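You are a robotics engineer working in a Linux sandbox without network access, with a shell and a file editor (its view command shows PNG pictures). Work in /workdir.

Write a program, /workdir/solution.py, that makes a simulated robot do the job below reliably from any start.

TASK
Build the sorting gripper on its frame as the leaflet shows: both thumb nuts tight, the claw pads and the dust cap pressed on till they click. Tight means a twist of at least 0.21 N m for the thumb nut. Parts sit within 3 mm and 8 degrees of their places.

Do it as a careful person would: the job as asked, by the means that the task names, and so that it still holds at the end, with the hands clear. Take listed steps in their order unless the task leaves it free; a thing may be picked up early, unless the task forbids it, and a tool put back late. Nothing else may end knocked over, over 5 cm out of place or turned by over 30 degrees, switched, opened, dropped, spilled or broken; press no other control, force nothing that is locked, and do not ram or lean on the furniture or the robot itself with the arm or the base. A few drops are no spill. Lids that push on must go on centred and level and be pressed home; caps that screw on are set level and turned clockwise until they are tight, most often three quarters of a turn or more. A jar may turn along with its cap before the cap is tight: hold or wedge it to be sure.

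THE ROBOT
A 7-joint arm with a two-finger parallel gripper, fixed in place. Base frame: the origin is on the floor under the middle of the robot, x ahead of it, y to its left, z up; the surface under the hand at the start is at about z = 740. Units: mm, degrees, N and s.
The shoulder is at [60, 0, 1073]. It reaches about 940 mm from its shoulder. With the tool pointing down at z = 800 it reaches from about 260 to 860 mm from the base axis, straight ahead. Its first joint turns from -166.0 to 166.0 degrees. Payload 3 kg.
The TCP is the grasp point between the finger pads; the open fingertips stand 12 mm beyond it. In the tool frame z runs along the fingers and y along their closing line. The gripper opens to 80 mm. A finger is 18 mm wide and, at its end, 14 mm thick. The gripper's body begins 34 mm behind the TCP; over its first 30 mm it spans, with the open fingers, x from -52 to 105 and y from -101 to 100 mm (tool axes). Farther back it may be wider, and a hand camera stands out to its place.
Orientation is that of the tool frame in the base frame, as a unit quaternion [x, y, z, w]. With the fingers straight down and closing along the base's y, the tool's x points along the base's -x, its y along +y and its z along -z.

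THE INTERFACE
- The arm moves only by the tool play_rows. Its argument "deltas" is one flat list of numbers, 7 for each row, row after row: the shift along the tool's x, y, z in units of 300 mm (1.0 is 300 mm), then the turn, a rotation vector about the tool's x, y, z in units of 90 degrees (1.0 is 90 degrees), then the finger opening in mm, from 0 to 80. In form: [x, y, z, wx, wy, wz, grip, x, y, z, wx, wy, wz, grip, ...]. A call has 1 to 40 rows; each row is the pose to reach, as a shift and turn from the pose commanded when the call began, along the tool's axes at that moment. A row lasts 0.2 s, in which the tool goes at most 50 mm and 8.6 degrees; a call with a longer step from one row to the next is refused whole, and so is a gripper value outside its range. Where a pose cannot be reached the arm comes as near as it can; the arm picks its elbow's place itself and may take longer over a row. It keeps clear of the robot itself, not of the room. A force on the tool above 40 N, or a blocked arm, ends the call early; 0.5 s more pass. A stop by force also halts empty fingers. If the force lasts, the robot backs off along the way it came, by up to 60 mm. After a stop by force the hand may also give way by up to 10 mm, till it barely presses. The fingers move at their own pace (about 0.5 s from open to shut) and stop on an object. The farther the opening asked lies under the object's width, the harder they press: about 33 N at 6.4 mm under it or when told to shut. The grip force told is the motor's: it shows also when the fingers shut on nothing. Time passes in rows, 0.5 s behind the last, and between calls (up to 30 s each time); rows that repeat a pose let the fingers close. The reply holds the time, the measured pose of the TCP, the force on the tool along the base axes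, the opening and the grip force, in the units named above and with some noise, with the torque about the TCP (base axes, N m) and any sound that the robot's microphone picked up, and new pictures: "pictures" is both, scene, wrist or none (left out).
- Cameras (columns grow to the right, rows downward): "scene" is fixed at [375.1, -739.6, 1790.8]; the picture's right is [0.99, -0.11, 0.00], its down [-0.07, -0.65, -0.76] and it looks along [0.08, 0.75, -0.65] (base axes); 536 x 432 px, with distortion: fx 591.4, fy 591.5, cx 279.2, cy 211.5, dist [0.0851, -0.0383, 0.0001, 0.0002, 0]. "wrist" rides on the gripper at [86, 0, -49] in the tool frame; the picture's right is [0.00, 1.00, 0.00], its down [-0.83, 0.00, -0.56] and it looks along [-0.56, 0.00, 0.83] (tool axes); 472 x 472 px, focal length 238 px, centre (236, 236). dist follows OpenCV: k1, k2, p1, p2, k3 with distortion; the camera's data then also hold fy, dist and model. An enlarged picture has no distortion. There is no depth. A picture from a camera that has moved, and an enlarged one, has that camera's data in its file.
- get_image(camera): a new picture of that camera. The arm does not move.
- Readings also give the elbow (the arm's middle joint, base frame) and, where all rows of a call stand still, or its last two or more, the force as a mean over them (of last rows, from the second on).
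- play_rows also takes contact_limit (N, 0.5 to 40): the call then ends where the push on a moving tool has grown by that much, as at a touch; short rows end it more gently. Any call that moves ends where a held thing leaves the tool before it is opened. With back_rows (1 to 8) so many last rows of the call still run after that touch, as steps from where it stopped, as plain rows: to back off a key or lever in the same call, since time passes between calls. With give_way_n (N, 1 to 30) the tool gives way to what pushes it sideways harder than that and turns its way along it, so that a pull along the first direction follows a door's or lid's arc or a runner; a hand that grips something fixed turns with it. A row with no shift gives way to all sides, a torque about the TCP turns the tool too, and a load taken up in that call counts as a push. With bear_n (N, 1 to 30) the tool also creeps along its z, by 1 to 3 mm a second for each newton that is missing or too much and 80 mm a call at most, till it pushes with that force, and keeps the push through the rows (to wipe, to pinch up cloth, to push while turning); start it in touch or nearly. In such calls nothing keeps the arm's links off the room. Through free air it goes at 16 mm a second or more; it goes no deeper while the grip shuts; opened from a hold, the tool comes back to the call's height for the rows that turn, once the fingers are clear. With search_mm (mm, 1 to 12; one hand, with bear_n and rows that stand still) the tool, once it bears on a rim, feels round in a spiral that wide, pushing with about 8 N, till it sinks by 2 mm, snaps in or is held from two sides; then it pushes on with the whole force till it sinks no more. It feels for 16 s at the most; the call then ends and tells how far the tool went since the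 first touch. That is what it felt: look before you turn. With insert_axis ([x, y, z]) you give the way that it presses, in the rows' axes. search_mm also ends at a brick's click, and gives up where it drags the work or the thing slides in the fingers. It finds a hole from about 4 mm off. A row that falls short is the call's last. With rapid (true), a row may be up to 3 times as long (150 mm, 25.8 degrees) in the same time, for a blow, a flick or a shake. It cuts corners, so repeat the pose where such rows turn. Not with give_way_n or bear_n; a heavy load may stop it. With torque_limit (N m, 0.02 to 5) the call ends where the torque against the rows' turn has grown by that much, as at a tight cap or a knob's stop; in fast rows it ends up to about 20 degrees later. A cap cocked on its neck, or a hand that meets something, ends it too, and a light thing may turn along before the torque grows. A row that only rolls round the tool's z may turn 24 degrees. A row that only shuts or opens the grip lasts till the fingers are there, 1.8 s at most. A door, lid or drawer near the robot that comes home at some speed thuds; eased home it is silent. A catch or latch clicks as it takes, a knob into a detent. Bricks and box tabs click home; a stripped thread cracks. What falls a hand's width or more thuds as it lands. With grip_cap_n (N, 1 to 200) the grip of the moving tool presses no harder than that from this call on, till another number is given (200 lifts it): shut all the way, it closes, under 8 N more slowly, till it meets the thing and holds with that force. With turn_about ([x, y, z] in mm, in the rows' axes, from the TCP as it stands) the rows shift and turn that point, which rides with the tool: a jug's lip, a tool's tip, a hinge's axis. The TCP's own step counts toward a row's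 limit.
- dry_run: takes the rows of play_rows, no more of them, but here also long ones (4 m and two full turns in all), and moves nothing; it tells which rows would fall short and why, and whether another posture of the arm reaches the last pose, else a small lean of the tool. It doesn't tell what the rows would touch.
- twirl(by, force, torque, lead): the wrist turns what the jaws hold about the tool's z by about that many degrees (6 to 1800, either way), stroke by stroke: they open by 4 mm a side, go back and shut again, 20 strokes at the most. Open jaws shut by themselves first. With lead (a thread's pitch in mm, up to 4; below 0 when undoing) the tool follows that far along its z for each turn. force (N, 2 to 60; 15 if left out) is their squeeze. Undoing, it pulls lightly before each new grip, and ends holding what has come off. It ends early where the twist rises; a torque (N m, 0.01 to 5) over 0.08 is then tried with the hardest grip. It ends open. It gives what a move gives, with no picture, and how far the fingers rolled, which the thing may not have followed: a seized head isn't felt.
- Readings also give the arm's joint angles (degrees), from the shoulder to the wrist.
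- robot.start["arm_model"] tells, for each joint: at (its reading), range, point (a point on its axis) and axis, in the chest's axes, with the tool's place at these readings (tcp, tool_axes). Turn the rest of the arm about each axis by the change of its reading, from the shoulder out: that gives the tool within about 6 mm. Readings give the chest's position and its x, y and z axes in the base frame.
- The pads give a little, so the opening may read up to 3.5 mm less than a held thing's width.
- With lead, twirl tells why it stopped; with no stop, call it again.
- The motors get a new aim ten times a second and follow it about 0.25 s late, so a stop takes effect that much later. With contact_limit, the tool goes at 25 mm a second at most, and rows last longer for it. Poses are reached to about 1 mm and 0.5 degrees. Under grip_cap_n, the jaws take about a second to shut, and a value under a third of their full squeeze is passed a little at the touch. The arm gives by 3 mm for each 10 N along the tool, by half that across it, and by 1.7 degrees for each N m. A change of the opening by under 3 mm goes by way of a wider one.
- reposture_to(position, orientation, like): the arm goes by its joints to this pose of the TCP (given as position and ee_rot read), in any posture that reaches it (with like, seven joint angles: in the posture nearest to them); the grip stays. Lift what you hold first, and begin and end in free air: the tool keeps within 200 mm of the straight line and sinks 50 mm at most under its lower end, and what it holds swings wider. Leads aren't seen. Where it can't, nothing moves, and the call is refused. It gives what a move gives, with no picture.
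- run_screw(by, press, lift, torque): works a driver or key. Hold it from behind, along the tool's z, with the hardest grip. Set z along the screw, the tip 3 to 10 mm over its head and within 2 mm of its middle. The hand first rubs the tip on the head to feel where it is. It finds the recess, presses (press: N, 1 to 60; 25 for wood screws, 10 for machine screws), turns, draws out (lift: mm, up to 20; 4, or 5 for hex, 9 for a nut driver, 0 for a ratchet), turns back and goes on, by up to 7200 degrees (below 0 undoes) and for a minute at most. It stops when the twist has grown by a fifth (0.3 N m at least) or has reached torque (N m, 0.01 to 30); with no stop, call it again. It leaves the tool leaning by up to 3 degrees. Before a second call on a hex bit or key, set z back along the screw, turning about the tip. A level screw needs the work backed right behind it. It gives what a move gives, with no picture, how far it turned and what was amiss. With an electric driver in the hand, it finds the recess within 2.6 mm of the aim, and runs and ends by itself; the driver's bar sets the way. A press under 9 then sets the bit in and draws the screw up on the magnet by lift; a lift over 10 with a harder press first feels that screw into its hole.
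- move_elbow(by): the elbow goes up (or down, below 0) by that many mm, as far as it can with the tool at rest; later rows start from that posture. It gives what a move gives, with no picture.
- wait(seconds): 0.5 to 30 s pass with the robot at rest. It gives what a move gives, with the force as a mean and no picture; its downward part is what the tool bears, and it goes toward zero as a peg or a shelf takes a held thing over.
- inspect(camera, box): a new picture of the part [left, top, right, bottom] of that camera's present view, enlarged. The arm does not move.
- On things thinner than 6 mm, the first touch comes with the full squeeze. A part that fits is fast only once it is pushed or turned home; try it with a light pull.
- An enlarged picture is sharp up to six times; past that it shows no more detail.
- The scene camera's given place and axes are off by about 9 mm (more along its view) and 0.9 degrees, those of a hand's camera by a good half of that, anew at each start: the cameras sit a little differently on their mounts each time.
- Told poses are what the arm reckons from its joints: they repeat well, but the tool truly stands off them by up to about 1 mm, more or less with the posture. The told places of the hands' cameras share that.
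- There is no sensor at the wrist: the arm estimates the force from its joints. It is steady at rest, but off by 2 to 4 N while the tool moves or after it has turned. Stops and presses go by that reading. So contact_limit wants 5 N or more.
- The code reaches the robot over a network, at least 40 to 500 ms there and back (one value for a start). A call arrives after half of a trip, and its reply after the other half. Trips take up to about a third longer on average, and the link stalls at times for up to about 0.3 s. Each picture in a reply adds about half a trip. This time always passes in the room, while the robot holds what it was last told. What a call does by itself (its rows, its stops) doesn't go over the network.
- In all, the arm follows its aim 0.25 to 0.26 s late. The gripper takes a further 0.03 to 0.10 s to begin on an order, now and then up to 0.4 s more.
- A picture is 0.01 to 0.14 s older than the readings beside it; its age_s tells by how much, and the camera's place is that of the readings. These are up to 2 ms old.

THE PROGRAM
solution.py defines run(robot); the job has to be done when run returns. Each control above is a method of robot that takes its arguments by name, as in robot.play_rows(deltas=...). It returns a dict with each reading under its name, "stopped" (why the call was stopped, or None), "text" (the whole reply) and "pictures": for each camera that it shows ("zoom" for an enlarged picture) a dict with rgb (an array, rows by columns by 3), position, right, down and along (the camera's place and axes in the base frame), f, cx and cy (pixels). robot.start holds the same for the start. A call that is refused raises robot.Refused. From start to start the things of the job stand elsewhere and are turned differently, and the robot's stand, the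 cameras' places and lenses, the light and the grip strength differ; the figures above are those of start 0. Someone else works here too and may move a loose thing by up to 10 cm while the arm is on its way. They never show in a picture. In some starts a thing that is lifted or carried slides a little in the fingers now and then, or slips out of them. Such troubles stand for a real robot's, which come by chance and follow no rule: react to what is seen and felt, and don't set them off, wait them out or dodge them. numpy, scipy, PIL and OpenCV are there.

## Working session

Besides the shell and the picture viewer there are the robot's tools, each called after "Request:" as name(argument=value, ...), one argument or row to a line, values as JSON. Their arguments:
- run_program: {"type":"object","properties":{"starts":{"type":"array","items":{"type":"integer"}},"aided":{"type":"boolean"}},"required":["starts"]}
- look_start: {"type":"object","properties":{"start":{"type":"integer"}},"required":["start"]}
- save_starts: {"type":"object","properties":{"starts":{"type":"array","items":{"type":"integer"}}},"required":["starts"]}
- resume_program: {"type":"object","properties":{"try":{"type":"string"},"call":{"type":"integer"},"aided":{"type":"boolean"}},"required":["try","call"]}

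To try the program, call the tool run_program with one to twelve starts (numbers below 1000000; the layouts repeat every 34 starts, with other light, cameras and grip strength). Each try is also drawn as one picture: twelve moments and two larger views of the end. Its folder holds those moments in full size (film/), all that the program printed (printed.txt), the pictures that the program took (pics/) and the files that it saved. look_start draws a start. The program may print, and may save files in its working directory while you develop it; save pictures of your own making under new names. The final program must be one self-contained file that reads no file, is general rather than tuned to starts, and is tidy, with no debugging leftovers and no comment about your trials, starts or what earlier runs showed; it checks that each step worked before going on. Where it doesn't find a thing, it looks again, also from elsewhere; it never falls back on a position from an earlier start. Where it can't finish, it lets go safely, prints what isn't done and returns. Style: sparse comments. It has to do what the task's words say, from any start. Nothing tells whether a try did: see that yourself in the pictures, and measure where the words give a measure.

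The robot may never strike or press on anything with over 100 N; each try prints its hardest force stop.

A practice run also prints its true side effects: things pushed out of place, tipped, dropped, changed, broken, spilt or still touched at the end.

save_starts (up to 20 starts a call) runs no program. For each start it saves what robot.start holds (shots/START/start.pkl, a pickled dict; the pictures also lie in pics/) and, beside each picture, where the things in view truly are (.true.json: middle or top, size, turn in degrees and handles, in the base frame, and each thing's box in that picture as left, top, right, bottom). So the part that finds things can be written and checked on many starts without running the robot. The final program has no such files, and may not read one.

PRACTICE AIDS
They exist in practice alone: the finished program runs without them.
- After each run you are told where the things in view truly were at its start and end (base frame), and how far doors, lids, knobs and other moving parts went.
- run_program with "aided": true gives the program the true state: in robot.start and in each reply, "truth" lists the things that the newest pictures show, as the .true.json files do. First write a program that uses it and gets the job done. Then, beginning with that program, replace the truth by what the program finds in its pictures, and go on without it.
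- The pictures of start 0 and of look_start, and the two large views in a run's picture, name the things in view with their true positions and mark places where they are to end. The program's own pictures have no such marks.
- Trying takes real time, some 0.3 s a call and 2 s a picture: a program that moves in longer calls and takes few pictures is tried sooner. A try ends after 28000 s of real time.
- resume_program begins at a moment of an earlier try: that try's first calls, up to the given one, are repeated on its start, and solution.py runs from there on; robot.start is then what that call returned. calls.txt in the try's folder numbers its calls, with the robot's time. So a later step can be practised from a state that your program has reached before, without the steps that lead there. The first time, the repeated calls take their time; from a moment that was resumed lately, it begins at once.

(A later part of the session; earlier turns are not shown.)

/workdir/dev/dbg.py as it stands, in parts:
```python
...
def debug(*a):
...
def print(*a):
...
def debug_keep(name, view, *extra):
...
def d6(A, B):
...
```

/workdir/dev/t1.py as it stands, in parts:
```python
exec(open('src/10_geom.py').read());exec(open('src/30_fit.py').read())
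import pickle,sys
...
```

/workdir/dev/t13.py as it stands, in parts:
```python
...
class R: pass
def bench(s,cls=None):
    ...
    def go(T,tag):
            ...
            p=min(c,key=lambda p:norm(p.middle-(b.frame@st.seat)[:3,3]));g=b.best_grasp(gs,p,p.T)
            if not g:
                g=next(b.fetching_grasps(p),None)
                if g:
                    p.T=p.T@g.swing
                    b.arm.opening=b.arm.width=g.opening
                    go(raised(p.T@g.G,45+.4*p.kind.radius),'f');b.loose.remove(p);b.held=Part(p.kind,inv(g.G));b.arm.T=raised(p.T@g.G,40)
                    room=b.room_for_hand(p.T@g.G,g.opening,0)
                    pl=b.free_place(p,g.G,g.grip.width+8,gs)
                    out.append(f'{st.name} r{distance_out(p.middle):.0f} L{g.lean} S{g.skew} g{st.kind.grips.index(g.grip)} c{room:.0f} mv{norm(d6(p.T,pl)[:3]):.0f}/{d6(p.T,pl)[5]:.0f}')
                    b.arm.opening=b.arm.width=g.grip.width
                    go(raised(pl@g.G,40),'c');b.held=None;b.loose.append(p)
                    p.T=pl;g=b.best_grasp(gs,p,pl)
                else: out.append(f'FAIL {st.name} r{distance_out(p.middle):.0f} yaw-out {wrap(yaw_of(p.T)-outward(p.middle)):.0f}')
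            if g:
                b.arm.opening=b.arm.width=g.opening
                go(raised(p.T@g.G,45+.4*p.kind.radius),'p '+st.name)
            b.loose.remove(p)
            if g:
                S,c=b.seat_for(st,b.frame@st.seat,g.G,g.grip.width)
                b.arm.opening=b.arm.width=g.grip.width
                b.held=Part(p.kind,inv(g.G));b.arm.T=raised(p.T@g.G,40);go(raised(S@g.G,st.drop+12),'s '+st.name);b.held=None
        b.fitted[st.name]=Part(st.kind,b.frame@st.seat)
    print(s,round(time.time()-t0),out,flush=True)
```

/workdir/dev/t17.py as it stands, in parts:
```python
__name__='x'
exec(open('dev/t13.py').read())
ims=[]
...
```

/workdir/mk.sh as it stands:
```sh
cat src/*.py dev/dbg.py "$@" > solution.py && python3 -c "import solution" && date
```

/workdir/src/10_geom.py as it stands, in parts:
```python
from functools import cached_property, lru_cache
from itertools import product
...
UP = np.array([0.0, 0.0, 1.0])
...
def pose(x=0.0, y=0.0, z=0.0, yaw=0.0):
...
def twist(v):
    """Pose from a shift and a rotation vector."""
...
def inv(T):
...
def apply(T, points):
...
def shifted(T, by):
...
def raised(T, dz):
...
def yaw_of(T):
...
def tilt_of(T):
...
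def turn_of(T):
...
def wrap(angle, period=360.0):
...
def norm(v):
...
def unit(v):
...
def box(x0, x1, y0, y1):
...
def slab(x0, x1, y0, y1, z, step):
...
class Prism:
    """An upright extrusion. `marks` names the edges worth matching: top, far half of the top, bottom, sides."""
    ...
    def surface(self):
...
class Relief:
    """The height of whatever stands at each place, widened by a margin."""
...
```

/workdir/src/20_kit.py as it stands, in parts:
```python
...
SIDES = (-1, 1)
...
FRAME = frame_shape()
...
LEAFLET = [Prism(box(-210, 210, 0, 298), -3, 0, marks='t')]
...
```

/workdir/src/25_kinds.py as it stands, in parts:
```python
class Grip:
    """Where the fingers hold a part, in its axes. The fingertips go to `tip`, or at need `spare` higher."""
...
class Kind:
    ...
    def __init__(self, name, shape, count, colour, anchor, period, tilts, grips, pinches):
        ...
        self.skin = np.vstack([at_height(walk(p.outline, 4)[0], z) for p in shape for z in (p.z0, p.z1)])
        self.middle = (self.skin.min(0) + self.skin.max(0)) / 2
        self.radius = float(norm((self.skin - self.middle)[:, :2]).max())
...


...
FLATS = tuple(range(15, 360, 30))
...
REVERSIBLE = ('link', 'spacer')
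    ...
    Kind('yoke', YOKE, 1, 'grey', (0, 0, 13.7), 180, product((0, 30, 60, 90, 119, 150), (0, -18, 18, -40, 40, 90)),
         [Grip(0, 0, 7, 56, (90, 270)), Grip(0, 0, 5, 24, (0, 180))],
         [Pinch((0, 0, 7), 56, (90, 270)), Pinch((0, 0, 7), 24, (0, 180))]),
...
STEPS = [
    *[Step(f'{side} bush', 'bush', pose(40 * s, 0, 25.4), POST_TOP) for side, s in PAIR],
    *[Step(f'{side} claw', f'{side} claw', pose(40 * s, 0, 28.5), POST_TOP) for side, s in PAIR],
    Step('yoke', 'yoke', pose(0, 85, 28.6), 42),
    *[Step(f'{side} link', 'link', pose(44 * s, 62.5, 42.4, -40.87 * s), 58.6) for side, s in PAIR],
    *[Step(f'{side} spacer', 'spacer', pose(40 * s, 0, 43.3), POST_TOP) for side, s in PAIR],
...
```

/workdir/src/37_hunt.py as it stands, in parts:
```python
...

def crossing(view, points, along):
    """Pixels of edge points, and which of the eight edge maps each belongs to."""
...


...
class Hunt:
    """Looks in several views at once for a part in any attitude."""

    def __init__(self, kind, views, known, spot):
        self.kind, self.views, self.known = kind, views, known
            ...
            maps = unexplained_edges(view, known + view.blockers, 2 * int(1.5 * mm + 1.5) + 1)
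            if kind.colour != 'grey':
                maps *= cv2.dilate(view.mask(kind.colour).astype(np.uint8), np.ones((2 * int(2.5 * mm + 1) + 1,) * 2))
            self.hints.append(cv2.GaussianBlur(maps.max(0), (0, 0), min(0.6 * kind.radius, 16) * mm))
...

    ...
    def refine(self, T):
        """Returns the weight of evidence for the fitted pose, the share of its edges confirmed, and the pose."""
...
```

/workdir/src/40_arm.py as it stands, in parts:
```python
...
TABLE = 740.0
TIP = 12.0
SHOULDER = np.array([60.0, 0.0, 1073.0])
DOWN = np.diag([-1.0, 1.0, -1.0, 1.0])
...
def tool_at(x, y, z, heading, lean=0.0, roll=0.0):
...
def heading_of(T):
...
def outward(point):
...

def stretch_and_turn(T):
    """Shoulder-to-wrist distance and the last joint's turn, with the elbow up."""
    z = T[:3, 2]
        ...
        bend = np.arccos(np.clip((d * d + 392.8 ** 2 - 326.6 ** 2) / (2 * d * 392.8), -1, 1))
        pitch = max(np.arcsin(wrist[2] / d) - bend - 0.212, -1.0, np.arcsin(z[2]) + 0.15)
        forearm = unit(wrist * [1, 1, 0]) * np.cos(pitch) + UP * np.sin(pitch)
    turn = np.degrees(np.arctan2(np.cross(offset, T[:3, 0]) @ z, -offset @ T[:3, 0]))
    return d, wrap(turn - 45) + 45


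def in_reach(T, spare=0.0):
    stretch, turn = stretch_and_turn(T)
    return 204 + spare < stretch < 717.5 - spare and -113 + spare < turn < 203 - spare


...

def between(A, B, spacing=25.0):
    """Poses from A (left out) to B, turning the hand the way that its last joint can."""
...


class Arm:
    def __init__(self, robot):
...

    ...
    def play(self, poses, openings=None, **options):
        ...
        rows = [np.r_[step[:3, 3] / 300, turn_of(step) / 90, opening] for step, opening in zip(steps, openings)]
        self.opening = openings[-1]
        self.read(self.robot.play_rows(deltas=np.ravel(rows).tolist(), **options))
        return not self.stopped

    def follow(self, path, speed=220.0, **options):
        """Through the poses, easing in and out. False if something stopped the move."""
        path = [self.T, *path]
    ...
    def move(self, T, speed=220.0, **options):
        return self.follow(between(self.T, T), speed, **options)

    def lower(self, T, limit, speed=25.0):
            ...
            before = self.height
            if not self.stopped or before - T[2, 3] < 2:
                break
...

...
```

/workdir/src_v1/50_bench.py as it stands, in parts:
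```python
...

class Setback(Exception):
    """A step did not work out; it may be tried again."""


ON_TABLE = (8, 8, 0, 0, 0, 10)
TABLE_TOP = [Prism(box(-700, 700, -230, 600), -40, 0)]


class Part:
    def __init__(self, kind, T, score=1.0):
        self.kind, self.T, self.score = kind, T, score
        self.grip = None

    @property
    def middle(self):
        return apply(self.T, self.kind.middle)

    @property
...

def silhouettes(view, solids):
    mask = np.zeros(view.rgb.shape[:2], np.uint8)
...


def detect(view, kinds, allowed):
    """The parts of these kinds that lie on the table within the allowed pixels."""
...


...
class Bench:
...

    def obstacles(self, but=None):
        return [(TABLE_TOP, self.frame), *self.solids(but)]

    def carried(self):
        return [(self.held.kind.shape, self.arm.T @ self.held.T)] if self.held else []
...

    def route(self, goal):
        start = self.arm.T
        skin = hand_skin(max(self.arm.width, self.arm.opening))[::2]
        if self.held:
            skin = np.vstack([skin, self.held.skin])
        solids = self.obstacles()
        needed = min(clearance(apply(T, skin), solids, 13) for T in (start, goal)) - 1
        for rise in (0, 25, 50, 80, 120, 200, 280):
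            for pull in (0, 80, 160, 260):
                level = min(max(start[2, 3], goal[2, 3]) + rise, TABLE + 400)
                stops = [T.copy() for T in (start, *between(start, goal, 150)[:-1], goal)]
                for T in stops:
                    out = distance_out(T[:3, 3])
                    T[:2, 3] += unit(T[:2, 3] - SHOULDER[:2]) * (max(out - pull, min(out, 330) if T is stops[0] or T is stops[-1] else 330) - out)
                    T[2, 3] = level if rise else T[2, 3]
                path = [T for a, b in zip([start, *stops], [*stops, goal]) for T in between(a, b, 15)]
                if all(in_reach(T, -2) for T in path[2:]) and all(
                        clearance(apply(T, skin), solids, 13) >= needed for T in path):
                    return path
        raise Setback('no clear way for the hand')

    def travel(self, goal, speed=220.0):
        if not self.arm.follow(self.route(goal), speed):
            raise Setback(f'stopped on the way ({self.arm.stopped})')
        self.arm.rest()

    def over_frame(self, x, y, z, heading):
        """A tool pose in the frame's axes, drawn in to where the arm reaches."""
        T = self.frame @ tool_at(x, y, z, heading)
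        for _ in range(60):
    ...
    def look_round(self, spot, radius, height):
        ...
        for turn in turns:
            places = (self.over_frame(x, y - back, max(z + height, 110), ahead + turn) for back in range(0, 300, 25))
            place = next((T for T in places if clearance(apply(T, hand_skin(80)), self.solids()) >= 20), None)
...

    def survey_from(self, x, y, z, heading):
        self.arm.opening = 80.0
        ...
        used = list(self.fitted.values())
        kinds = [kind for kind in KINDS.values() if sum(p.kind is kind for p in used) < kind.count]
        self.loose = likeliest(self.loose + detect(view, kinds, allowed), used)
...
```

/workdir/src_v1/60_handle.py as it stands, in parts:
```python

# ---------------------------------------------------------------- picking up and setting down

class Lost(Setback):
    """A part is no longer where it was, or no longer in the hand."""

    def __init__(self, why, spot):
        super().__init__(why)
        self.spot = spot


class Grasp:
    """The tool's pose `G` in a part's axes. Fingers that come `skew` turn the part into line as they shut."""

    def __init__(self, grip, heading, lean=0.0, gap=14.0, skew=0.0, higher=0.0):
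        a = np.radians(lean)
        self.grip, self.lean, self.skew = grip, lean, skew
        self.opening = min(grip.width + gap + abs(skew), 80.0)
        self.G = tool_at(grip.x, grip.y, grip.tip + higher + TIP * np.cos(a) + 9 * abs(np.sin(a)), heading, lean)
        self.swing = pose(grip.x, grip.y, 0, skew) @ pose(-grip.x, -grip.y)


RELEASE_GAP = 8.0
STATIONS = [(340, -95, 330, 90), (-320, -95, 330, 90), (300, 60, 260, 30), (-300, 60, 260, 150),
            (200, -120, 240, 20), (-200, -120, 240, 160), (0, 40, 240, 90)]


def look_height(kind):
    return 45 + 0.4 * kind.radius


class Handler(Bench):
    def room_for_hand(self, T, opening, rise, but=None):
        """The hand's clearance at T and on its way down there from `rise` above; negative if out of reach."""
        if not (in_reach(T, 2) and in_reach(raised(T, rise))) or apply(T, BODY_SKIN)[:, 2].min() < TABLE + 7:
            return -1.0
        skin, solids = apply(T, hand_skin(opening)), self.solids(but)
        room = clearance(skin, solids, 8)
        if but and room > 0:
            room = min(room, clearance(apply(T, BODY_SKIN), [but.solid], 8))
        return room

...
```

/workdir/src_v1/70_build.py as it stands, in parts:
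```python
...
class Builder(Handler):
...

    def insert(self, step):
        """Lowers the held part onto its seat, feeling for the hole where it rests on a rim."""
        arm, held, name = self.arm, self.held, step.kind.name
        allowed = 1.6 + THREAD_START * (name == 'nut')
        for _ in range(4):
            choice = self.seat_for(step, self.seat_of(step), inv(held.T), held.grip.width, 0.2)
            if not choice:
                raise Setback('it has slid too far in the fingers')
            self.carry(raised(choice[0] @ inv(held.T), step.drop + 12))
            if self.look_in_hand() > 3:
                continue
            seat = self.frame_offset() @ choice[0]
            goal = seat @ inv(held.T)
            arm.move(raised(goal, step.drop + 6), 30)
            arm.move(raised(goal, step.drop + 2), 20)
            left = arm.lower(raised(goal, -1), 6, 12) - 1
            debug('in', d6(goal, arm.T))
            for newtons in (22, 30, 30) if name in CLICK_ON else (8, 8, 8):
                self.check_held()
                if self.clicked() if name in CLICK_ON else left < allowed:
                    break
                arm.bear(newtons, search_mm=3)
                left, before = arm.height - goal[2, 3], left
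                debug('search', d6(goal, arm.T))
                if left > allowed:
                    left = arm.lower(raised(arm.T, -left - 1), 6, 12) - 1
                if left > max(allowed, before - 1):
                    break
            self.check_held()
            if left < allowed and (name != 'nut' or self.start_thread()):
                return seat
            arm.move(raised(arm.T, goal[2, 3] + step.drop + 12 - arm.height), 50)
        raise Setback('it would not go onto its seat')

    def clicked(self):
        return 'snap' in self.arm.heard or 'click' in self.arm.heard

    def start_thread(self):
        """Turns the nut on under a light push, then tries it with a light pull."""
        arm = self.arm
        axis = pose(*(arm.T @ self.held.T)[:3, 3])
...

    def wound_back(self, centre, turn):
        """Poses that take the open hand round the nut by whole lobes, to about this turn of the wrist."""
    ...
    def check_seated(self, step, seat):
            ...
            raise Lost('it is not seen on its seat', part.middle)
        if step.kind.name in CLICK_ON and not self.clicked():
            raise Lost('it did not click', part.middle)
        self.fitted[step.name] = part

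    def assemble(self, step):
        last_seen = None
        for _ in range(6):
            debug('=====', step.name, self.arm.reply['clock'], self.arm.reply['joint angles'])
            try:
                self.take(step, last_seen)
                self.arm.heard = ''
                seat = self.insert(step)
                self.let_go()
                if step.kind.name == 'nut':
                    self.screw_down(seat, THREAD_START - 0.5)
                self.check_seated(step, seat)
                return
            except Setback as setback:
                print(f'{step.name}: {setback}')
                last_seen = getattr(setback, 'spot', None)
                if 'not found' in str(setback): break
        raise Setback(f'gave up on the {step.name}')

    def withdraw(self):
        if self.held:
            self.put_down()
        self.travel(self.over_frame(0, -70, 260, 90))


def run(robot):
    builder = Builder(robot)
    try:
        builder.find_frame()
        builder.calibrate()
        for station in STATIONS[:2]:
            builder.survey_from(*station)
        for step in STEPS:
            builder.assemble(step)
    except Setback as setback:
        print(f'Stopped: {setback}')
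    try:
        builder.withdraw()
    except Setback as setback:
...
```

```bash
cd /workdir && python3 - <<'E'
s=open('src/40_arm.py').read()
s=s.replace('''def stretch_and_turn(T):
    """Shoulder-to-wrist distance and the last joint's turn, with the elbow up."""''','''def posture(T):
    """Shoulder-to-wrist distance, the last joint's turn and the wrist's height over the table, with the elbow up."""''')
s=s.replace("np.arcsin(z[2]) + 0.15)","np.arcsin(max(z[2], -1)) + 0.15)")
s=s.replace("    return d, wrap(turn - 45) + 45\n","    return d, wrap(turn - 45) + 45, SHOULDER[2] + wrist[2] - TABLE\n")
s=s.replace('''    stretch, turn = stretch_and_turn(T)
    return 204 + spare < stretch < 717.5 - spare and -113 + spare < turn < 203 - spare''','''    stretch, turn, height = posture(T)
    return 204 + spare < stretch < 717.5 - spare and -113 + spare < turn < 203 - spare and height > 100''')
a=s.index('def between(');b=s.index('class Arm:')
s=s[:a]+'''def between(A, B, spacing=25.0, bend=np.zeros(3)):
    """Poses from A to B, turning the hand the way that its last joint can; `bend` draws the middle aside."""
    turns = np.array([wrist_turn(A), wrist_turn(B)])
    leans = np.array([turn_of(inv(tool_at(0, 0, 0, heading_of(T))) @ T) for T in (A, B)])
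    length = norm(B[:3, 3] - A[:3, 3]) + 3 * norm(bend)
    t = np.linspace(0, 1, int(max(length / spacing, np.ptp(turns) / 6, norm(leans[1] - leans[0]) / 4)) + 2)
    shares = np.c_[1 - t, t]
    path = np.tile(np.eye(4), (len(t), 1, 1))
    path[:, :3, 3] = shares @ [A[:3, 3], B[:3, 3]] + np.outer(4 * t * (1 - t), bend)
    x, y, _ = (path[:, :3, 3] - SHOULDER).T
    headings = Rotation.from_rotvec(np.outer(np.arctan2(y, x) + np.radians(shares @ turns), UP))
    path[:, :3, :3] = headings.as_matrix() @ DOWN[:3, :3] @ Rotation.from_rotvec(np.radians(shares @ leans)).as_matrix()
    return path


class Setback(Exception):
    """A step did not work out; it may be tried again."""


'''+s[b:]
s=s.replace('''        self.opening = openings[-1]
        self.read(self.robot.play_rows(deltas=np.ravel(rows).tolist(), **options))
''','''        self.opening = openings[-1]
        try:
            self.read(self.robot.play_rows(deltas=np.ravel(rows).tolist(), **options))
        except self.robot.Refused as why:
            raise Setback(f'a move was refused ({why})')
''')
s=s.replace("return self.follow(between(self.T, T), speed, **options)","return self.follow(between(self.T, T)[1:], speed, **options)")
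s=s.replace("if not self.stopped or before - T[2, 3] < 2:","if not self.stopped or 'left the tool' in self.stopped or before - T[2, 3] < 2:")
open('src/40_arm.py','w').write(s)

s=open('src/50_bench.py').read()
s=s.replace('''class Setback(Exception):
    """A step did not work out; it may be tried again."""


''','')
s=s.replace("TABLE_TOP = [Prism(box(-700, 700, -230, 600), -40, 0)]\n","TABLE_EDGE = -220.0\n")
s=s.replace('''        self.kind, self.T, self.score = kind, T, score
        self.grip = None
''','''        self.kind, self.T, self.score = kind, T, score
        self.width = None

    @property
    def stands_on_table(self):
        return abs(self.middle[2] - TABLE - self.kind.middle[2]) < 2 and tilt_of(self.T) < 130 / self.kind.radius
''')
s=s.replace('''    def obstacles(self, but=None):
        return [(TABLE_TOP, self.frame), *self.solids(but)]

''','')
a=s.index('    def route(');b=s.index('    def travel(')
s=s[:a]+'''    def route(self, goal):
        """A way that clears everything. A held part stays low and, where it can, over bare table."""
        start, held = self.arm.T, self.held
        hand = hand_skin(max(self.arm.width, self.arm.opening))[::2]
        load = apply(held.T, held.kind.bulk) if held else np.zeros((1, 3))
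        margin = 10 + 0.08 * held.kind.radius if held else 16
        relief = Relief(self.solids(), TABLE, margin)
        chord = (goal - start)[:3, 3] * [1, 1, 0]
        ways = []
        for along, aside in product((0, -0.2, 0.2, -0.4, 0.4), (0, *np.outer(SIDES, (25, 50, 85, 130, 190, 270)).flat)):
            path = between(start, goal, 12, along * chord + aside * unit(np.cross(UP, chord)))
            points = np.vstack([load, hand]) @ path[:, :3, :3].transpose(0, 2, 1) + path[:, None, :3, 3]
            below = relief(points)
            needed = path[:, 2, 3] + (np.maximum(below, TABLE + 24) + margin - points[..., 2]).max(1)
            kept = [0, -1] if held else slice(None)
            needed[kept] = np.maximum(needed[kept], path[kept, 2, 3])
            steps = np.r_[0, norm(np.diff(points[..., :2], axis=0)).mean(1)]
            run = np.cumsum(steps)
            path[:, 2, 3] = (needed - (1.5 if held else 0.5) * np.abs(run - run[:, None])).max(1)
            risk = (np.sqrt((below[:, :len(load)] > TABLE + 1).mean(1))
                    + 2 * (apply(inv(self.frame), path[:, :3, 3])[:, 1] < TABLE_EDGE + 55))
            ways.append((steps @ (1 + 5 * risk * bool(held)) + np.abs(np.diff(path[:, 2, 3])).sum() / 2, path))
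        ways.sort(key=lambda way: way[0])
        for spare, (_, path) in product((-2, -10), ways):
            if all(in_reach(T, spare) for T in path[1:]):
                return [*path, goal]
        raise Setback('no clear way for the hand')

'''+s[b:]
s=s.replace("max(z + height, 110)","z + height")
s=s.replace('''            places = (self.over_frame(x, y - back, z + height, ahead + turn) for back in range(0, 300, 25))''','''            places = (self.over_frame(x, y - back, z + height + up, ahead + turn)
                      for back in range(0, 300, 25) for up in (0, 40))''')
s=s.replace("def survey_from(self, x, y, z, heading):","def survey_from(self, x, y, z, heading, but=None):")
s=s.replace("if sum(p.kind is kind for p in used) < kind.count]","if sum(p.kind is kind for p in used) < kind.count and kind is not but]")
open('src/50_bench.py','w').write(s)

s=open('src/25_kinds.py').read()
s=s.replace("        self.middle = (self.skin","        self.bulk = np.vstack([p.surface[::7 + len(p.surface) // 150] for p in shape])\n        self.middle = (self.skin")
s=s.replace("[Grip(0, 0, 7, 56, (90, 270)), Grip(0, 0, 5, 24, (0, 180))],","[Grip(0, 0, 7, 56, (90, 270)), Grip(0, 0, 5, 24, (0, 180)), *[Grip(18 * s, 0, 17, 8, FLATS) for s in SIDES]],")
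open('src/25_kinds.py','w').write(s)

s=open('src/37_hunt.py').read()
s=s.replace('''    def __init__(self, kind, views, known, spot):''','''    def __init__(self, kind, views, known, spot, ignored=()):''')
s=s.replace('''            if kind.colour != 'grey':
''','''            maps *= ~silhouettes(view, [*ignored, *view.blockers])
            if kind.colour != 'grey':
''')
b=open('src/50_bench.py').read()
i=b.index('def silhouettes');j=b.index('def detect')
s=s.replace('def crossing(',b[i:j]+'def crossing(')
open('src/50_bench.py','w').write(b[:i]+b[j:])
open('src/37_hunt.py','w').write(s)

open('src/55_find.py','w').write('''
# ---------------------------------------------------------------- looking for a part

STATIONS = [(340, -95, 330, 90), (-320, -95, 330, 90), (300, 60, 260, 30), (-300, 60, 260, 150),
            (200, -120, 240, 20), (-200, -120, 240, 160), (0, 40, 240, 90)]
HUNTING_GROUNDS = [(x, y, 0) for x in (0, -240, 240, -470, 470) for y in (-90, 130)]


class Finder(Bench):
    def hunt(self, kind, spot, radius, height):
        views = self.look_round(spot, radius, height)
        if len(views) < 2:
            raise Setback('the camera cannot get a view there')
        known = [(FRAME, self.frame)] + [p.solid for p in [*self.loose, *self.fitted.values()]
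                                         if norm(p.middle - spot) < 1.5 * radius + p.kind.radius + 30]
        return Hunt(kind, views, known, spot, [(LEAFLET, self.leaflet)])

    def examine(self, kind, T):
        """Takes a close look at a part that seems to lie at T. Returns it as it really lies, or None."""
        middle = apply(T, kind.middle)
        hunt = self.hunt(kind, middle, kind.radius + 16, 65 + 0.7 * kind.radius)
        finds = [hunt.refine(T)]
        if kind.radius < 35:
            finds += hunt.finds(middle + np.vstack([slab(-12, 12, -12, 12, z, hunt.cell) for z in range(-9, 10, 3)]))
        _, score, T = max(finds, key=lambda f: f[0])
        debug('examine', [(round(f[0], 2), round(f[1], 2), round(tilt_of(f[2]))) for f in finds], apply(inv(self.frame) @ T, kind.middle))
        for v in hunt.views: debug_keep('examine', v, kind.name, T)
        if score < 0.52:
            return None
        if kind.name in REVERSIBLE and T[2, 2] < 0:
            T = T @ pose(*kind.middle) @ twist([0, 0, 0, 180, 0, 0]) @ pose(*-kind.middle)
        part = Part(kind, T)
        if part.stands_on_table:
            part.T = pose(*part.middle[:2], TABLE, yaw_of(T)) @ pose(*-kind.middle[:2])
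        if any(p.kind is kind and norm(p.middle - part.middle) < 8 for p in self.fitted.values()):
            return None
        self.loose = [p for p in self.loose if p.kind is not kind or norm(p.middle - part.middle) > 8] + [part]
        return part

    def locate(self, kind, spot, radius=190):
        """Looks round a spot for a part of this kind that is not yet accounted for, however it lies."""
        spot = np.r_[spot[:2], TABLE + 20]
        hunt = self.hunt(kind, spot, radius, 160)
        spots = spot + np.vstack([slab(-radius, radius, -radius, radius, z, hunt.cell) for z in np.arange(-15, 85, hunt.cell)])
        spots = spots[(spots[:, 2] < Relief(hunt.known, TABLE, min(kind.radius, 60))(spots) + 22)
                      & (apply(inv(self.frame), spots)[:, 1] > TABLE_EDGE - 40)]
        finds = hunt.finds(spots)
        debug('locate', [(round(f[0], 2), round(f[1], 2), round(tilt_of(f[2]))) for f in finds])
        for v in hunt.views: debug_keep('hunt', v, kind.name, spot, self.frame, self.leaflet, [(p.kind.name, p.T) for p in [*self.loose, *self.fitted.values()]], [f[2] for f in finds])
        for _, score, T in finds[:3]:
            part = score > 0.42 and self.examine(kind, T)
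            if part:
                return part
        return None

    def find(self, step, last_seen=None):
        """A part for this step: the one that went astray at `last_seen`, else the one nearest to its seat."""
        kind, seat = step.kind, (self.frame @ step.seat)[:3, 3]
        if last_seen is not None:
            x, y, _ = apply(inv(self.frame), last_seen)
            self.survey_from(x, min(y - 60, 120), 260, 90, kind)
            part = self.locate(kind, last_seen)
            if part:
                return part
        grounds = sorted(apply(self.frame, HUNTING_GROUNDS), key=lambda g: norm(g - (seat if last_seen is None else last_seen)))
        looks = [partial(self.survey_from, *s) for s in STATIONS] + [partial(self.locate, kind, g) for g in grounds]
        while not any(p.kind is kind for p in self.loose):
            if not looks:
                raise Missing('it was not found')
            looks.pop(0)()
        return min((p for p in self.loose if p.kind is kind), key=lambda p: norm(p.middle - seat))

'''.replace("class Finder",'''class Missing(Setback):
    """A part is nowhere on the bench."""


class Finder'''))
s=open('src/10_geom.py').read().replace("cached_property, lru_cache","cached_property, lru_cache, partial")
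open('src/10_geom.py','w').write(s)

open('src/60_handle.py','w').write('''
# ---------------------------------------------------------------- picking up and setting down

RELEASE_GAP = 8.0


class Lost(Setback):
    """A part has to be looked for again, starting at this spot."""

    def __init__(self, why, spot):
        super().__init__(why)
        self.spot = np.array(spot)


class Grasp:
    """The tool's pose `G` in a part's axes. As they shut, the fingers turn the part by `swing` into line."""

    def __init__(self, G, width, gap, swing):
        self.G, self.width, self.opening, self.swing = G, width, min(width + gap, 80.0), swing

    def at(self, T):
        return T @ self.swing @ self.G


def from_above(grip, heading, lean=0.0, gap=14.0, skew=0.0, higher=0.0):
    a = np.radians(lean)
    G = tool_at(grip.x, grip.y, grip.tip + higher + TIP * np.cos(a) + 9 * abs(np.sin(a)), heading, lean)
    return Grasp(G, grip.width, gap + abs(skew), pose(grip.x, grip.y, 0, skew) @ pose(-grip.x, -grip.y))


def upright_grasps(kind):
    """The grasps from a part's upper side, each with a cost for its awkwardness."""
    leans = [s * a for a in (0, 10, 17, 23, 28, 33, 38, 43) for s in SIDES][1:]
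    for rank, grip in enumerate(kind.grips):
        skews = (0, 15, -15, 30, -30, 42, -42) if kind.radius > 25 and 10 < grip.width < 25 else (0,)
        for heading, lean, skew, higher in product(grip.headings, leans, skews, (0, grip.spare)):
            cost = abs(lean) + 0.7 * abs(skew) + 2 * higher + 2 * rank + 30 * (grip.width < 10)
            yield cost, from_above(grip, heading, lean, 12, skew, higher)


def righting_grasps(part):
    """The grasps on a part that has tipped over; those that let the hand turn it furthest cost least."""
    for pinch in part.kind.pinches:
        lines = [tool_at(*pinch.point, heading, 0, pinch.roll) for heading in pinch.headings]
        for line in sorted(lines, key=lambda G: abs((part.T @ G)[2, 1]))[:10]:
            x, y, z = (part.T @ line)[2, :3]
            slope = np.degrees(np.arcsin(np.clip(y, -1, 1)))
            for lean, back in product((-27, -20, -10, 0, 15, 30, 43), (0, 4, 8)) if abs(slope) < 50 else ():
                G = line @ twist([0, 0, 0, 0, np.degrees(np.arctan2(-x, -z)) + lean, 0]) @ pose(z=-back)
                cost = 30 + release_pose(part.kind, G, pinch.width)[0] + 0.2 * abs(lean) + back + abs(slope)
                yield cost, Grasp(G, pinch.width, 14, np.eye(4))
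                if abs(slope) > 15:
                    upright = G @ twist([0, 0, 0, np.clip(slope, -25, 25), 0, 0]) @ inv(G)
                    yield cost + 25, Grasp(G, pinch.width, 22, upright)


def release_pose(kind, G, width):
    """The attitude in which to let a part go over the table: upright, or else resting on the way there.

    Returns its cost and the pose, raised as far as the hand needs."""
    hand = hand_skin(width + RELEASE_GAP)
    slack = np.where(np.arange(len(hand)) < len(BODY_SKIN), 7.2, 1.2)
    tools = [G, *[tool_at(0, 0, 0, 0, lean) for lean in range(-20, 66, 5)], *[tool_at(0, 0, 0, 0, 0, 40 * s) for s in SIDES]]
    options = []
    for tool in tools:
        A = tool @ inv(G)
        A = shifted(A, [*-apply(A, kind.middle)[:2], -apply(A, kind.skin)[:, 2].min()])
        fall, tilt = max(0.0, (slack - apply(A @ G, hand)[:, 2]).max()), tilt_of(A)
        if kind.name in REVERSIBLE:
            tilt = min(tilt, 180 - tilt)
        left = min(tilt, 45 + abs(tilt - 88), 90 + abs(tilt - 180)) if kind.radius < 35 else 1.5 * tilt
        options.append((left + 0.8 * fall + 1000 * (tool[2, 2] > -0.4), raised(A, fall)))
    return min(options, key=lambda o: o[0])


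def look_height(kind):
    return 45 + 0.4 * kind.radius


class Handler(Finder):
    def __init__(self, robot):
        super().__init__(robot)
        self.failed_grasps = []

    def room_for_hand(self, T, opening, rise, but=None):
        """The hand's clearance at T; negative if it cannot get there from `rise` above."""
        skin, body = apply(T, hand_skin(opening)), apply(T, BODY_SKIN)
        if not (body[:, 2].min() > TABLE + 7 and skin[:, 2].min() > TABLE + 1 and in_reach(T, 2) and in_reach(raised(T, rise))):
            return -1.0
        room = clearance(skin, self.solids(but), 8)
        if but and room > 0:
            above = np.vstack([skin[len(body)::3] + UP * z for z in (10, 20, 35)])
            room = min(room, clearance(body, [but.solid], 8), clearance(above, self.solids(but), 8))
        return room

    def room_for_part(self, kind, T, but, enough):
        part = Part(kind, T)
        return (clearance(np.vstack([part.skin[::2], part.middle]), self.solids(but), enough) >= enough
                and not any(part.overlaps(p) for p in self.loose if p is not but))

    def failed_before(self, T):
        return any(norm((F - T)[:3, 3]) < 6 and norm(turn_of(inv(F) @ T)) < 15 for F in self.failed_grasps)

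    def seat_for(self, step, seat, G, width, room=0.8):
        """Of the seat's equivalent turns the handiest for this grasp, with its cost; None if none will do."""
        handiest = 110 if step.kind.name == 'nut' else wrist_turn(self.frame @ tool_at(*step.seat[:3, 3], 90))
        turns = [seat @ pose(yaw=a) for a in np.arange(0, 360, step.kind.period or 5)]
        for S in sorted(turns, key=lambda S: abs(wrist_turn(S @ G) - handiest)):
            if self.room_for_hand(S @ G, width + RELEASE_GAP, step.drop + 12) > room:
                return S, abs(wrist_turn(S @ G) - handiest) / 30
        return None

    def seating_grasps(self, step):
        """The most upright grasps with which the hand can bring a part onto this seat, with their costs."""
        grip, found = step.kind.grips[0], []
        for leans in ((0,), (12, -12), (20, -20)):
            for lean, heading in product(leans, grip.headings):
                seat = self.seat_for(step, self.frame @ step.seat, from_above(grip, heading, lean).G, grip.width)
                if seat:
                    found += [(seat[1] + cost, from_above(grip, heading, lean, gap)) for gap, cost in ((14, 0), (7, 4))]
            if found:
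                return found
        raise Setback(f'the hand cannot get at the seat of the {step.name}')

    def best_grasp(self, grasps, part, T, handiest=20, weight=1 / 60):
        options = []
        for cost, grasp in grasps if tilt_of(T) < 25 else ():
            room = self.room_for_hand(grasp.at(T), grasp.opening, look_height(part.kind), part)
            if room > 1.5 and not self.failed_before(grasp.at(T)):
                options.append((cost + weight * abs(wrist_turn(grasp.at(T)) - handiest) - room, grasp))
        return min(options, key=lambda o: o[0])[1] if options else None

    def fetching_grasp(self, part):
        """The plainest of all grasps that get at the part, or None."""
        kind, tilt, options = part.kind, tilt_of(part.T), []
        for cost, grasp in [*(upright_grasps(kind) if tilt < 60 else ()), *(righting_grasps(part) if tilt > 20 else ())]:
            T = grasp.at(part.T)
            stretch, turn, _ = posture(T)
            strain = max(stretch - 700, 225 - stretch, 0) + max(abs(turn - 45) - 130, 0) / 3
            if T[2, 2] < -0.65:
                options.append((cost + strain + 60 * self.failed_before(T), grasp))
        options.sort(key=lambda o: o[0])
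        best, least = None, np.inf
        for cost, grasp in options:
            if cost >= least:
                break
            room = self.room_for_hand(grasp.at(part.T), grasp.opening, look_height(kind), part)
            cost += 10 * max(5 - room, 0)
            swings_freely = not part.stands_on_table or np.allclose(grasp.swing, np.eye(4))
            if room > 1 and cost < least and (swings_freely or self.room_for_part(kind, part.T @ grasp.swing, part, 1)):
                best, least = grasp, cost
        return best

    def free_place(self, attitude, grasps):
        """The nearest clear place on the table for the held part, where one of these grasps can take it up again."""
        held, kind, G = self.held, self.held.kind, inv(self.held.T)
        here, yaw = self.arm.T[:2, 3], heading_of(self.arm.T) - heading_of(attitude @ G)
        spots = [s for s in apply(self.frame, slab(-480, 480, -150, 180, 0, 22)) if 320 < distance_out(s) < 760]
        turns = (0, 25, -25, 50, -50, 90, -90, 135, -135)
        choices = sorted(product(spots, turns), key=lambda c: norm(c[0][:2] - here) + abs(c[1]))
        settled = Part(kind, raised(attitude, TABLE)).stands_on_table
        for room, (spot, turn) in product((20, 8) if settled else (45, 20), choices):
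            T = pose(*spot, yaw + turn) @ attitude
            if (apply(inv(self.frame) @ T, kind.skin)[:, 1].min() > TABLE_EDGE + 2 * room
                    and (settled or 380 < distance_out(spot) < 680) and in_reach(T @ G, 5 if settled else 20)
                    and self.room_for_part(kind, T, None, room)
                    and self.room_for_hand(T @ G, held.width + (RELEASE_GAP if settled else 30), 45) > 6
                    and (not (settled and grasps) or self.best_grasp(grasps, Part(kind, T), T))):
                return Part(kind, T)
        raise Setback('there is no room to set it down')

    def seize(self, part, grasp):
        """Looks at the part once more and shuts the fingers on it."""
        arm, kind = self.arm, part.kind
        arm.opening = grasp.opening
        self.travel(raised(grasp.at(part.T), look_height(kind)))
        self.loose.remove(part)
        view = self.close_up(part.skin, 12)
        spread, least = (ON_TABLE, 0.58) if part.stands_on_table else ((0.3, 0.3, 0.3, 0.3, 0.3, 0.3), 0.4)
        T, score = fit(kind.shape, part.T, [view], spread, (5, 2, 1), kind.step, self.solids())
        debug('table', score, colour_share(kind, T, view), d6(part.T, T))
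        debug_keep('table', view, kind.name, T)
        part.T = T if kind.period else shifted(part.T, (T - part.T)[:3, 3])
        goal = grasp.at(part.T)
        back = unit(UP - goal[:3, 1] * goal[2, 1])
        self.failed_grasps.append(goal)
        if score < least:
            raise Lost('it is not where it was', part.middle)
        if (not arm.move(shifted(goal, 32 * back)) or arm.lower(shifted(goal, 5 * back), 10) > 2
                or arm.lower(goal, 10) > 2):
            arm.move(shifted(arm.T, 50 * back))
            raise Lost('the fingers met something beside it', part.middle)
        arm.set_opening(0)
        debug('grip', arm.width, arm.reply['grip_force'], d6(goal, arm.T))
        if abs(arm.width - grasp.width + 1) > 3:
            arm.set_opening(grasp.opening)
            arm.move(shifted(arm.T, 50 * back))
            raise Lost('the fingers missed it', part.middle)
        self.failed_grasps.pop()
        x, _, z = (inv(arm.T) @ goal)[:3, 3]
        self.held = Part(kind, pose(x, 0, z) @ inv(grasp.G))
        self.held.width = grasp.width

    def pick(self, part, grasp):
        self.seize(part, grasp)
        if part.stands_on_table:
            free = self.arm.move(raised(self.arm.T, 35), 100)
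        else:
            free = self.arm.move(raised(self.arm.T, 35), 25, contact_limit=25)
        self.check_held()
        if not free:
            self.let_go()
            self.arm.move(raised(self.arm.T, 50), 100)
            raise Lost('it is caught on something', part.middle)

    def check_held(self):
        if self.arm.width < max(self.held.width - 7, 3):
            spot, self.held = self.arm.T[:3, 3], None
            self.arm.move(raised(self.arm.T, 45), 100)
            raise Lost('it slipped out of the fingers', spot)

    def carry(self, goal):
        arrived = self.arm.follow(self.route(goal), 150)
        why = self.arm.stopped
        self.arm.rest()
        self.check_held()
        if not arrived:
            raise Setback(f'stopped on the way ({why})')

    def look_in_hand(self):
        """Measures how the part sits in the fingers. Returns how far it has slid, in mm."""
        held, kind = self.held, self.held.kind
        view = self.close_up(apply(self.arm.T, held.skin), 16)
        tool, solids = self.arm.T, self.solids()

        def match(x, z, pitch, turning):
            T = tool @ twist([x, 0, z, 0, pitch, 0]) @ held.T
            return fit(kind.shape, T, [view], (3, 0.5, 3, 0.3, turning, 0.7), (4, 2, 1), kind.step, solids, inv(held.T))

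        T, score = match(0, 0, 0, 0)
        slides = [(0, 0, 0), (0, 5, 0), *[(0, 0, p) for p in (7, -7, 15, -15, 25, -25)], (5, 3, 0), (-5, 0, 0), (0, 10, 0)]
        for slide in slides:
            other, better = match(*slide, 4)
            if better > score + (0.04 if kind.radius < 30 else 0):
                T, score = other, better
            if score > 0.74:
                break
        debug('hand', score, d6(tool, T @ inv(held.T)), self.arm.width)
        debug_keep('hand', view, kind.name, T, tool, inv(held.T))
        if score < 0.5:
            self.arm.rest()
            self.check_held()
            raise Setback('it is not seen clearly in the fingers')
        before, held.T = held.skin, inv(tool) @ T
        return float(norm(held.skin - before).max())

    def let_go(self, gap=RELEASE_GAP):
        self.arm.set_opening(self.held.width + gap)
        self.held = None

    def put_down(self, grasps=()):
        """Sets the held part on a clear place. Returns it as it was let go."""
        arm, G = self.arm, inv(self.held.T)
        part = self.free_place(release_pose(self.held.kind, G, self.held.width)[1], grasps)
        debug('put down', tilt_of(part.T), part.skin[:, 2].min() - TABLE, 180 - tilt_of(part.T @ G), np.array(posture(part.T @ G)))
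        self.carry(raised(part.T @ G, 35))
        if arm.lower(raised(part.T @ G, -1), 7) > 15:
            self.check_held()
            part.T = raised(part.T, arm.height - (part.T @ G)[2, 3])
        self.let_go(RELEASE_GAP if part.stands_on_table else 30)
        arm.move(raised(arm.T, 45), 100)
        return part

    def take(self, part, grasps):
        """Ends with the part in the hand, held by one of these grasps. Moves it or sets it upright first if need be."""
        for _ in range(6):
            grasp = self.best_grasp(grasps, part, part.T)
            if grasp:
                return self.pick(part, grasp)
            grasp = self.fetching_grasp(part)
            if not grasp:
                break
            debug('fetch', tilt_of(part.T), turn_of(inv(tool_at(0, 0, 0, heading_of(grasp.at(part.T)))) @ grasp.at(part.T)), turn_of(grasp.swing), grasp.width, distance_out(part.middle))
            self.pick(part, grasp)
            part = placed = self.put_down(grasps)
            if placed.stands_on_table:
                self.loose.append(placed)
                continue
            part = (self.examine(placed.kind, raised(placed.T, TABLE - placed.skin[:, 2].min()))
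                    or self.locate(placed.kind, placed.middle))
            if not part:
                raise Lost('it rolled away', placed.middle)
        self.loose.remove(part)
        raise Lost('the hand cannot get at it', part.middle)

''')

s=open('src/70_build.py').read()
a=s.index('    def insert(');b=s.index('    def wound_back')
s=s[:a]+'''    def insert(self, step):
        """Brings the held part over its seat and pushes it home. Returns the seat as it was aimed at."""
        arm, held = self.arm, self.held
        for _ in range(4):
            choice = self.seat_for(step, self.seat_of(step), inv(held.T), held.width, 0.2)
            if not choice:
                raise Setback('it has slid too far in the fingers')
            self.carry(raised(choice[0] @ inv(held.T), step.drop + 12))
            if self.look_in_hand() > 3:
                continue
            seat = self.frame_offset() @ choice[0]
            goal = seat @ inv(held.T)
            arm.move(raised(goal, step.drop + 6), 30)
            arm.move(raised(goal, step.drop + 2), 20)
            self.check_held()
            if self.push_home(step, goal):
                return seat
            arm.move(raised(arm.T, goal[2, 3] + step.drop + 12 - arm.height), 50)
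        raise Setback('it would not go onto its seat')

    def push_home(self, step, goal):
        """Lowers the held part to `goal`, feeling for the hole where it rests on a rim. True if it got there."""
        arm, name = self.arm, step.kind.name
        allowed = 1.6 + THREAD_START * (name == 'nut')
        arm.heard = ''
        left = arm.lower(raised(goal, -1), 6, 12) - 1
        debug('in', d6(goal, arm.T))
        for newtons in (22, 30, 30) if name in CLICK_ON else (8, 8, 8):
            self.check_held()
            if self.clicked() if name in CLICK_ON else left < allowed:
                break
            arm.bear(newtons, search_mm=3)
            left, before = arm.height - goal[2, 3], left
            debug('search', d6(goal, arm.T))
            if left > allowed:
                left = arm.lower(raised(arm.T, -left - 1), 6, 12) - 1
            if left > max(allowed, before - 1):
                break
        self.check_held()
        if name == 'nut':
            return left < allowed and self.start_thread()
        if name in CLICK_ON:
            return self.clicked() or (left < allowed and self.holds_fast())
        return left < allowed

    def clicked(self):
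        return 'snap' in self.arm.heard or 'click' in self.arm.heard

    def holds_fast(self):
        """Tries the held part with a light pull."""
        before = self.arm.height
        self.arm.move(raised(self.arm.T, 5.5), 15)
        debug('pull', self.arm.height - before, self.arm.reply['contact_force'])
        self.check_held()
        return self.arm.height - before < 1.5

    def start_thread(self):
        """Turns the nut on under a light push. True if the thread has taken."""
        axis = pose(*(self.arm.T @ self.held.T)[:3, 3])
        self.arm.bear(8, [axis @ pose(yaw=-a) @ inv(axis) @ self.arm.T for a in np.linspace(0, STROKE, 21)])
        return self.holds_fast()

'''+s[b:]
a=s.index("        if step.kind.name in CLICK_ON and not self.clicked():")
s=s[:a]+'''        self.fitted[step.name] = part

    def seat_under(self, step, part):
        """The step's seat, turned like the part, if the part already sits on its pins or posts."""
        seat, kind = self.seat_of(step), step.kind
        turn = yaw_of(inv(seat) @ part.T)
        seat = seat @ pose(yaw=turn - (wrap(turn, kind.period) if kind.period > 30 else 0))
        off = part.skin - apply(seat, kind.skin)
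        return seat if norm(off[:, :2]).max() < 3.5 and -3 < off[:, 2].min() and off[:, 2].max() < step.drop - 1 else None

    def bring(self, step, part, grasps):
        """Gets the part onto its seat and lets it go. Returns the seat and how far above it the part stands."""
        seat = self.seat_under(step, part)
        if seat is not None:
            height = part.middle[2] - apply(seat, step.kind.middle)[2]
            if height < 2 and step.kind.name not in ('nut', *CLICK_ON):
                self.loose.remove(part)
                return seat, height
            grasp = self.best_grasp(grasps, part, part.T, 110, 0.2 * (step.kind.name == 'nut'))
            if grasp:
                self.seize(part, grasp)
        if not self.held:
            self.take(part, grasps)
            seat = self.insert(step)
        elif not self.push_home(step, raised(self.arm.T, -height)):
            seat = self.insert(step)
        height = (self.arm.T @ self.held.T - seat)[2, 3]
        self.let_go()
        return seat, height

    def assemble(self, step):
        grasps, last_seen = self.seating_grasps(step), None
        for _ in range(8):
            debug('=====', step.name, self.arm.reply['clock'], self.arm.reply['joint angles'])
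            try:
                if self.held:
                    last_seen = self.put_down(grasps).middle
                seat, height = self.bring(step, self.find(step, last_seen), grasps)
                if step.kind.name == 'nut':
                    self.screw_down(seat, height)
                self.check_seated(step, seat)
                return
            except Setback as setback:
                print(f'{step.name}: {setback}')
                last_seen = setback.spot if isinstance(setback, Lost) else None
                if isinstance(setback, Missing):
                    break
        raise Setback(f'gave up on the {step.name}')

    def build(self):
        self.find_frame()
        self.calibrate()
        for station in STATIONS[:2]:
            self.survey_from(*station)
        for step in STEPS:
            self.assemble(step)

    def withdraw(self):
        if self.held:
            self.put_down()
        if self.leaflet is not None:
            self.travel(self.over_frame(0, -70, 260, 90))


def run(robot):
    builder = Builder(robot)
    for stage in (builder.build, builder.withdraw):
        try:
            stage()
        except Setback as setback:
            print(f'Stopped: {setback}')
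    missing = [step.name for step in STEPS if step.name not in builder.fitted]
    print('Not done: ' + ', '.join(missing) if missing else 'The gripper is built.')
'''
open('src/70_build.py','w').write(s)

s=open('dev/t13.py').read()
a=s.index("            if not g:\n");b=s.index("        b.fitted[st.name]")
s=s[:a]+'''            if not g:
                g=b.fetching_grasp(p)
                if g:
                    b.arm.opening=b.arm.width=g.opening;T=g.at(p.T)
                    go(raised(T,45+.4*p.kind.radius),'f');b.loose.remove(p);b.held=Part(p.kind,inv(g.G));b.held.width=g.width;b.arm.T=raised(T,35)
                    room=b.room_for_hand(T,g.opening,0)
                    q=b.free_place(release_pose(p.kind,g.G,g.width)[1],gs)
                    out.append(f'{st.name} r{distance_out(p.middle):.0f} L{180-tilt_of(T):.0f} S{yaw_of(g.swing):.0f} w{g.width} c{room:.0f} mv{norm(d6(p.T,q.T)[:3]):.0f}/{d6(p.T,q.T)[5]:.0f}'+'' if q.stands_on_table else ' FALL')
                    b.arm.opening=b.arm.width=g.width
                    go(raised(q.T@g.G,35),'c');b.held=None;p=q;b.loose.append(p)
                    g=b.best_grasp(gs,p,p.T)
                else: out.append(f'FAIL {st.name} r{distance_out(p.middle):.0f} yaw-out {wrap(yaw_of(p.T)-outward(p.middle)):.0f}')
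            if g:
                b.arm.opening=b.arm.width=g.opening
                go(raised(p.T@g.G,45+.4*p.kind.radius),'p '+st.name)
            b.loose.remove(p)
            if g:
                S,c=b.seat_for(st,b.frame@st.seat,g.G,g.width)
                b.arm.opening=b.arm.width=g.width
                b.held=Part(p.kind,inv(g.G));b.arm.T=raised(p.T@g.G,35);go(raised(S@g.G,st.drop+12),'s '+st.name);b.held=None
'''+s[b:]
open('dev/t13.py','w').write(s)
E
sh mk.sh; (timeout 560 python3 dev/t13.py $(seq 0 16) > /tmp/o1 2>&1 &  timeout 560 python3 dev/t13.py $(seq 17 33) > /tmp/o2 2>&1; wait; cat /tmp/o1 /tmp/o2)
```

```text
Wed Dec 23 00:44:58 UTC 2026
Traceback (most recent call last):
  File "/workdir/dev/t13.py", line 21, in <module>
    gs=b.seating_grasps(st)
  File "src/60_handle.py", line 118, in seating_grasps
    seat = self.seat_for(step, self.frame @ step.seat, from_above(grip, heading, lean).G, grip.width)
  File "src/60_handle.py", line 109, in seat_for
    if self.room_for_hand(S @ G, width + RELEASE_GAP, step.drop + 12) > room:
       ~~~~~~~~~~~~~~~~~~^^^^^^^^^^^^^^^^^^^^^^^^^^^^^^^^^^^^^^^^^^^^
  File "src/60_handle.py", line 90, in room_for_hand
    room = clearance(skin, self.solids(but), 8)
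                           ~~~~~~~~~~~^^^^^
  File "src/50_bench.py", line 82, in solids
    fixed = [(FRAME, self.frame), (LEAFLET_BULK, self.leaflet)]
                                   ^^^^^^^^^^^^
NameError: name 'LEAFLET_BULK' is not defined. Did you mean: 'LEAFLET_LEAN'?
Traceback (most recent call last):
  File "/workdir/dev/t13.py", line 21, in <module>
    gs=b.seating_grasps(st)
  File "src/60_handle.py", line 118, in seating_grasps
    seat = self.seat_for(step, self.frame @ step.seat, from_above(grip, heading, lean).G, grip.width)
  File "src/60_handle.py", line 109, in seat_for
    if self.room_for_hand(S @ G, width + RELEASE_GAP, step.drop + 12) > room:
       ~~~~~~~~~~~~~~~~~~^^^^^^^^^^^^^^^^^^^^^^^^^^^^^^^^^^^^^^^^^^^^
  File "src/60_handle.py", line 90, in room_for_hand
    room = clearance(skin, self.solids(but), 8)
                           ~~~~~~~~~~~^^^^^
  File "src/50_bench.py", line 82, in solids
    fixed = [(FRAME, self.frame), (LEAFLET_BULK, self.leaflet)]
                                   ^^^^^^^^^^^^
NameError: name 'LEAFLET_BULK' is not defined. Did you mean: 'LEAFLET_LEAN'?
```

```bash
cd /workdir && python3 - <<'E'
s=open('src/20_kit.py').read().rstrip('\n')+"\nLEAFLET_BULK = [Prism(box(-213, 213, -8, 303), -110, 1)]\n\n\n"
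open('src/20_kit.py','w').write(s)
E
sh mk.sh; (timeout 560 python3 dev/t13.py $(seq 0 16) > /tmp/o1 2>&1 &  timeout 560 python3 dev/t13.py $(seq 17 33) > /tmp/o2 2>&1; wait; cat /tmp/o1 /tmp/o2)
```

```text
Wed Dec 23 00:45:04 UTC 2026
Traceback (most recent call last):
  File "/workdir/dev/t13.py", line 22, in <module>
    if gs[0][1].lean: out.append(f'LEANSEAT {st.name}')
       ^^^^^^^^^^^^^
AttributeError: 'Grasp' object has no attribute 'lean'
Traceback (most recent call last):
  File "/workdir/dev/t13.py", line 22, in <module>
    if gs[0][1].lean: out.append(f'LEANSEAT {st.name}')
       ^^^^^^^^^^^^^
AttributeError: 'Grasp' object has no attribute 'lean'
```

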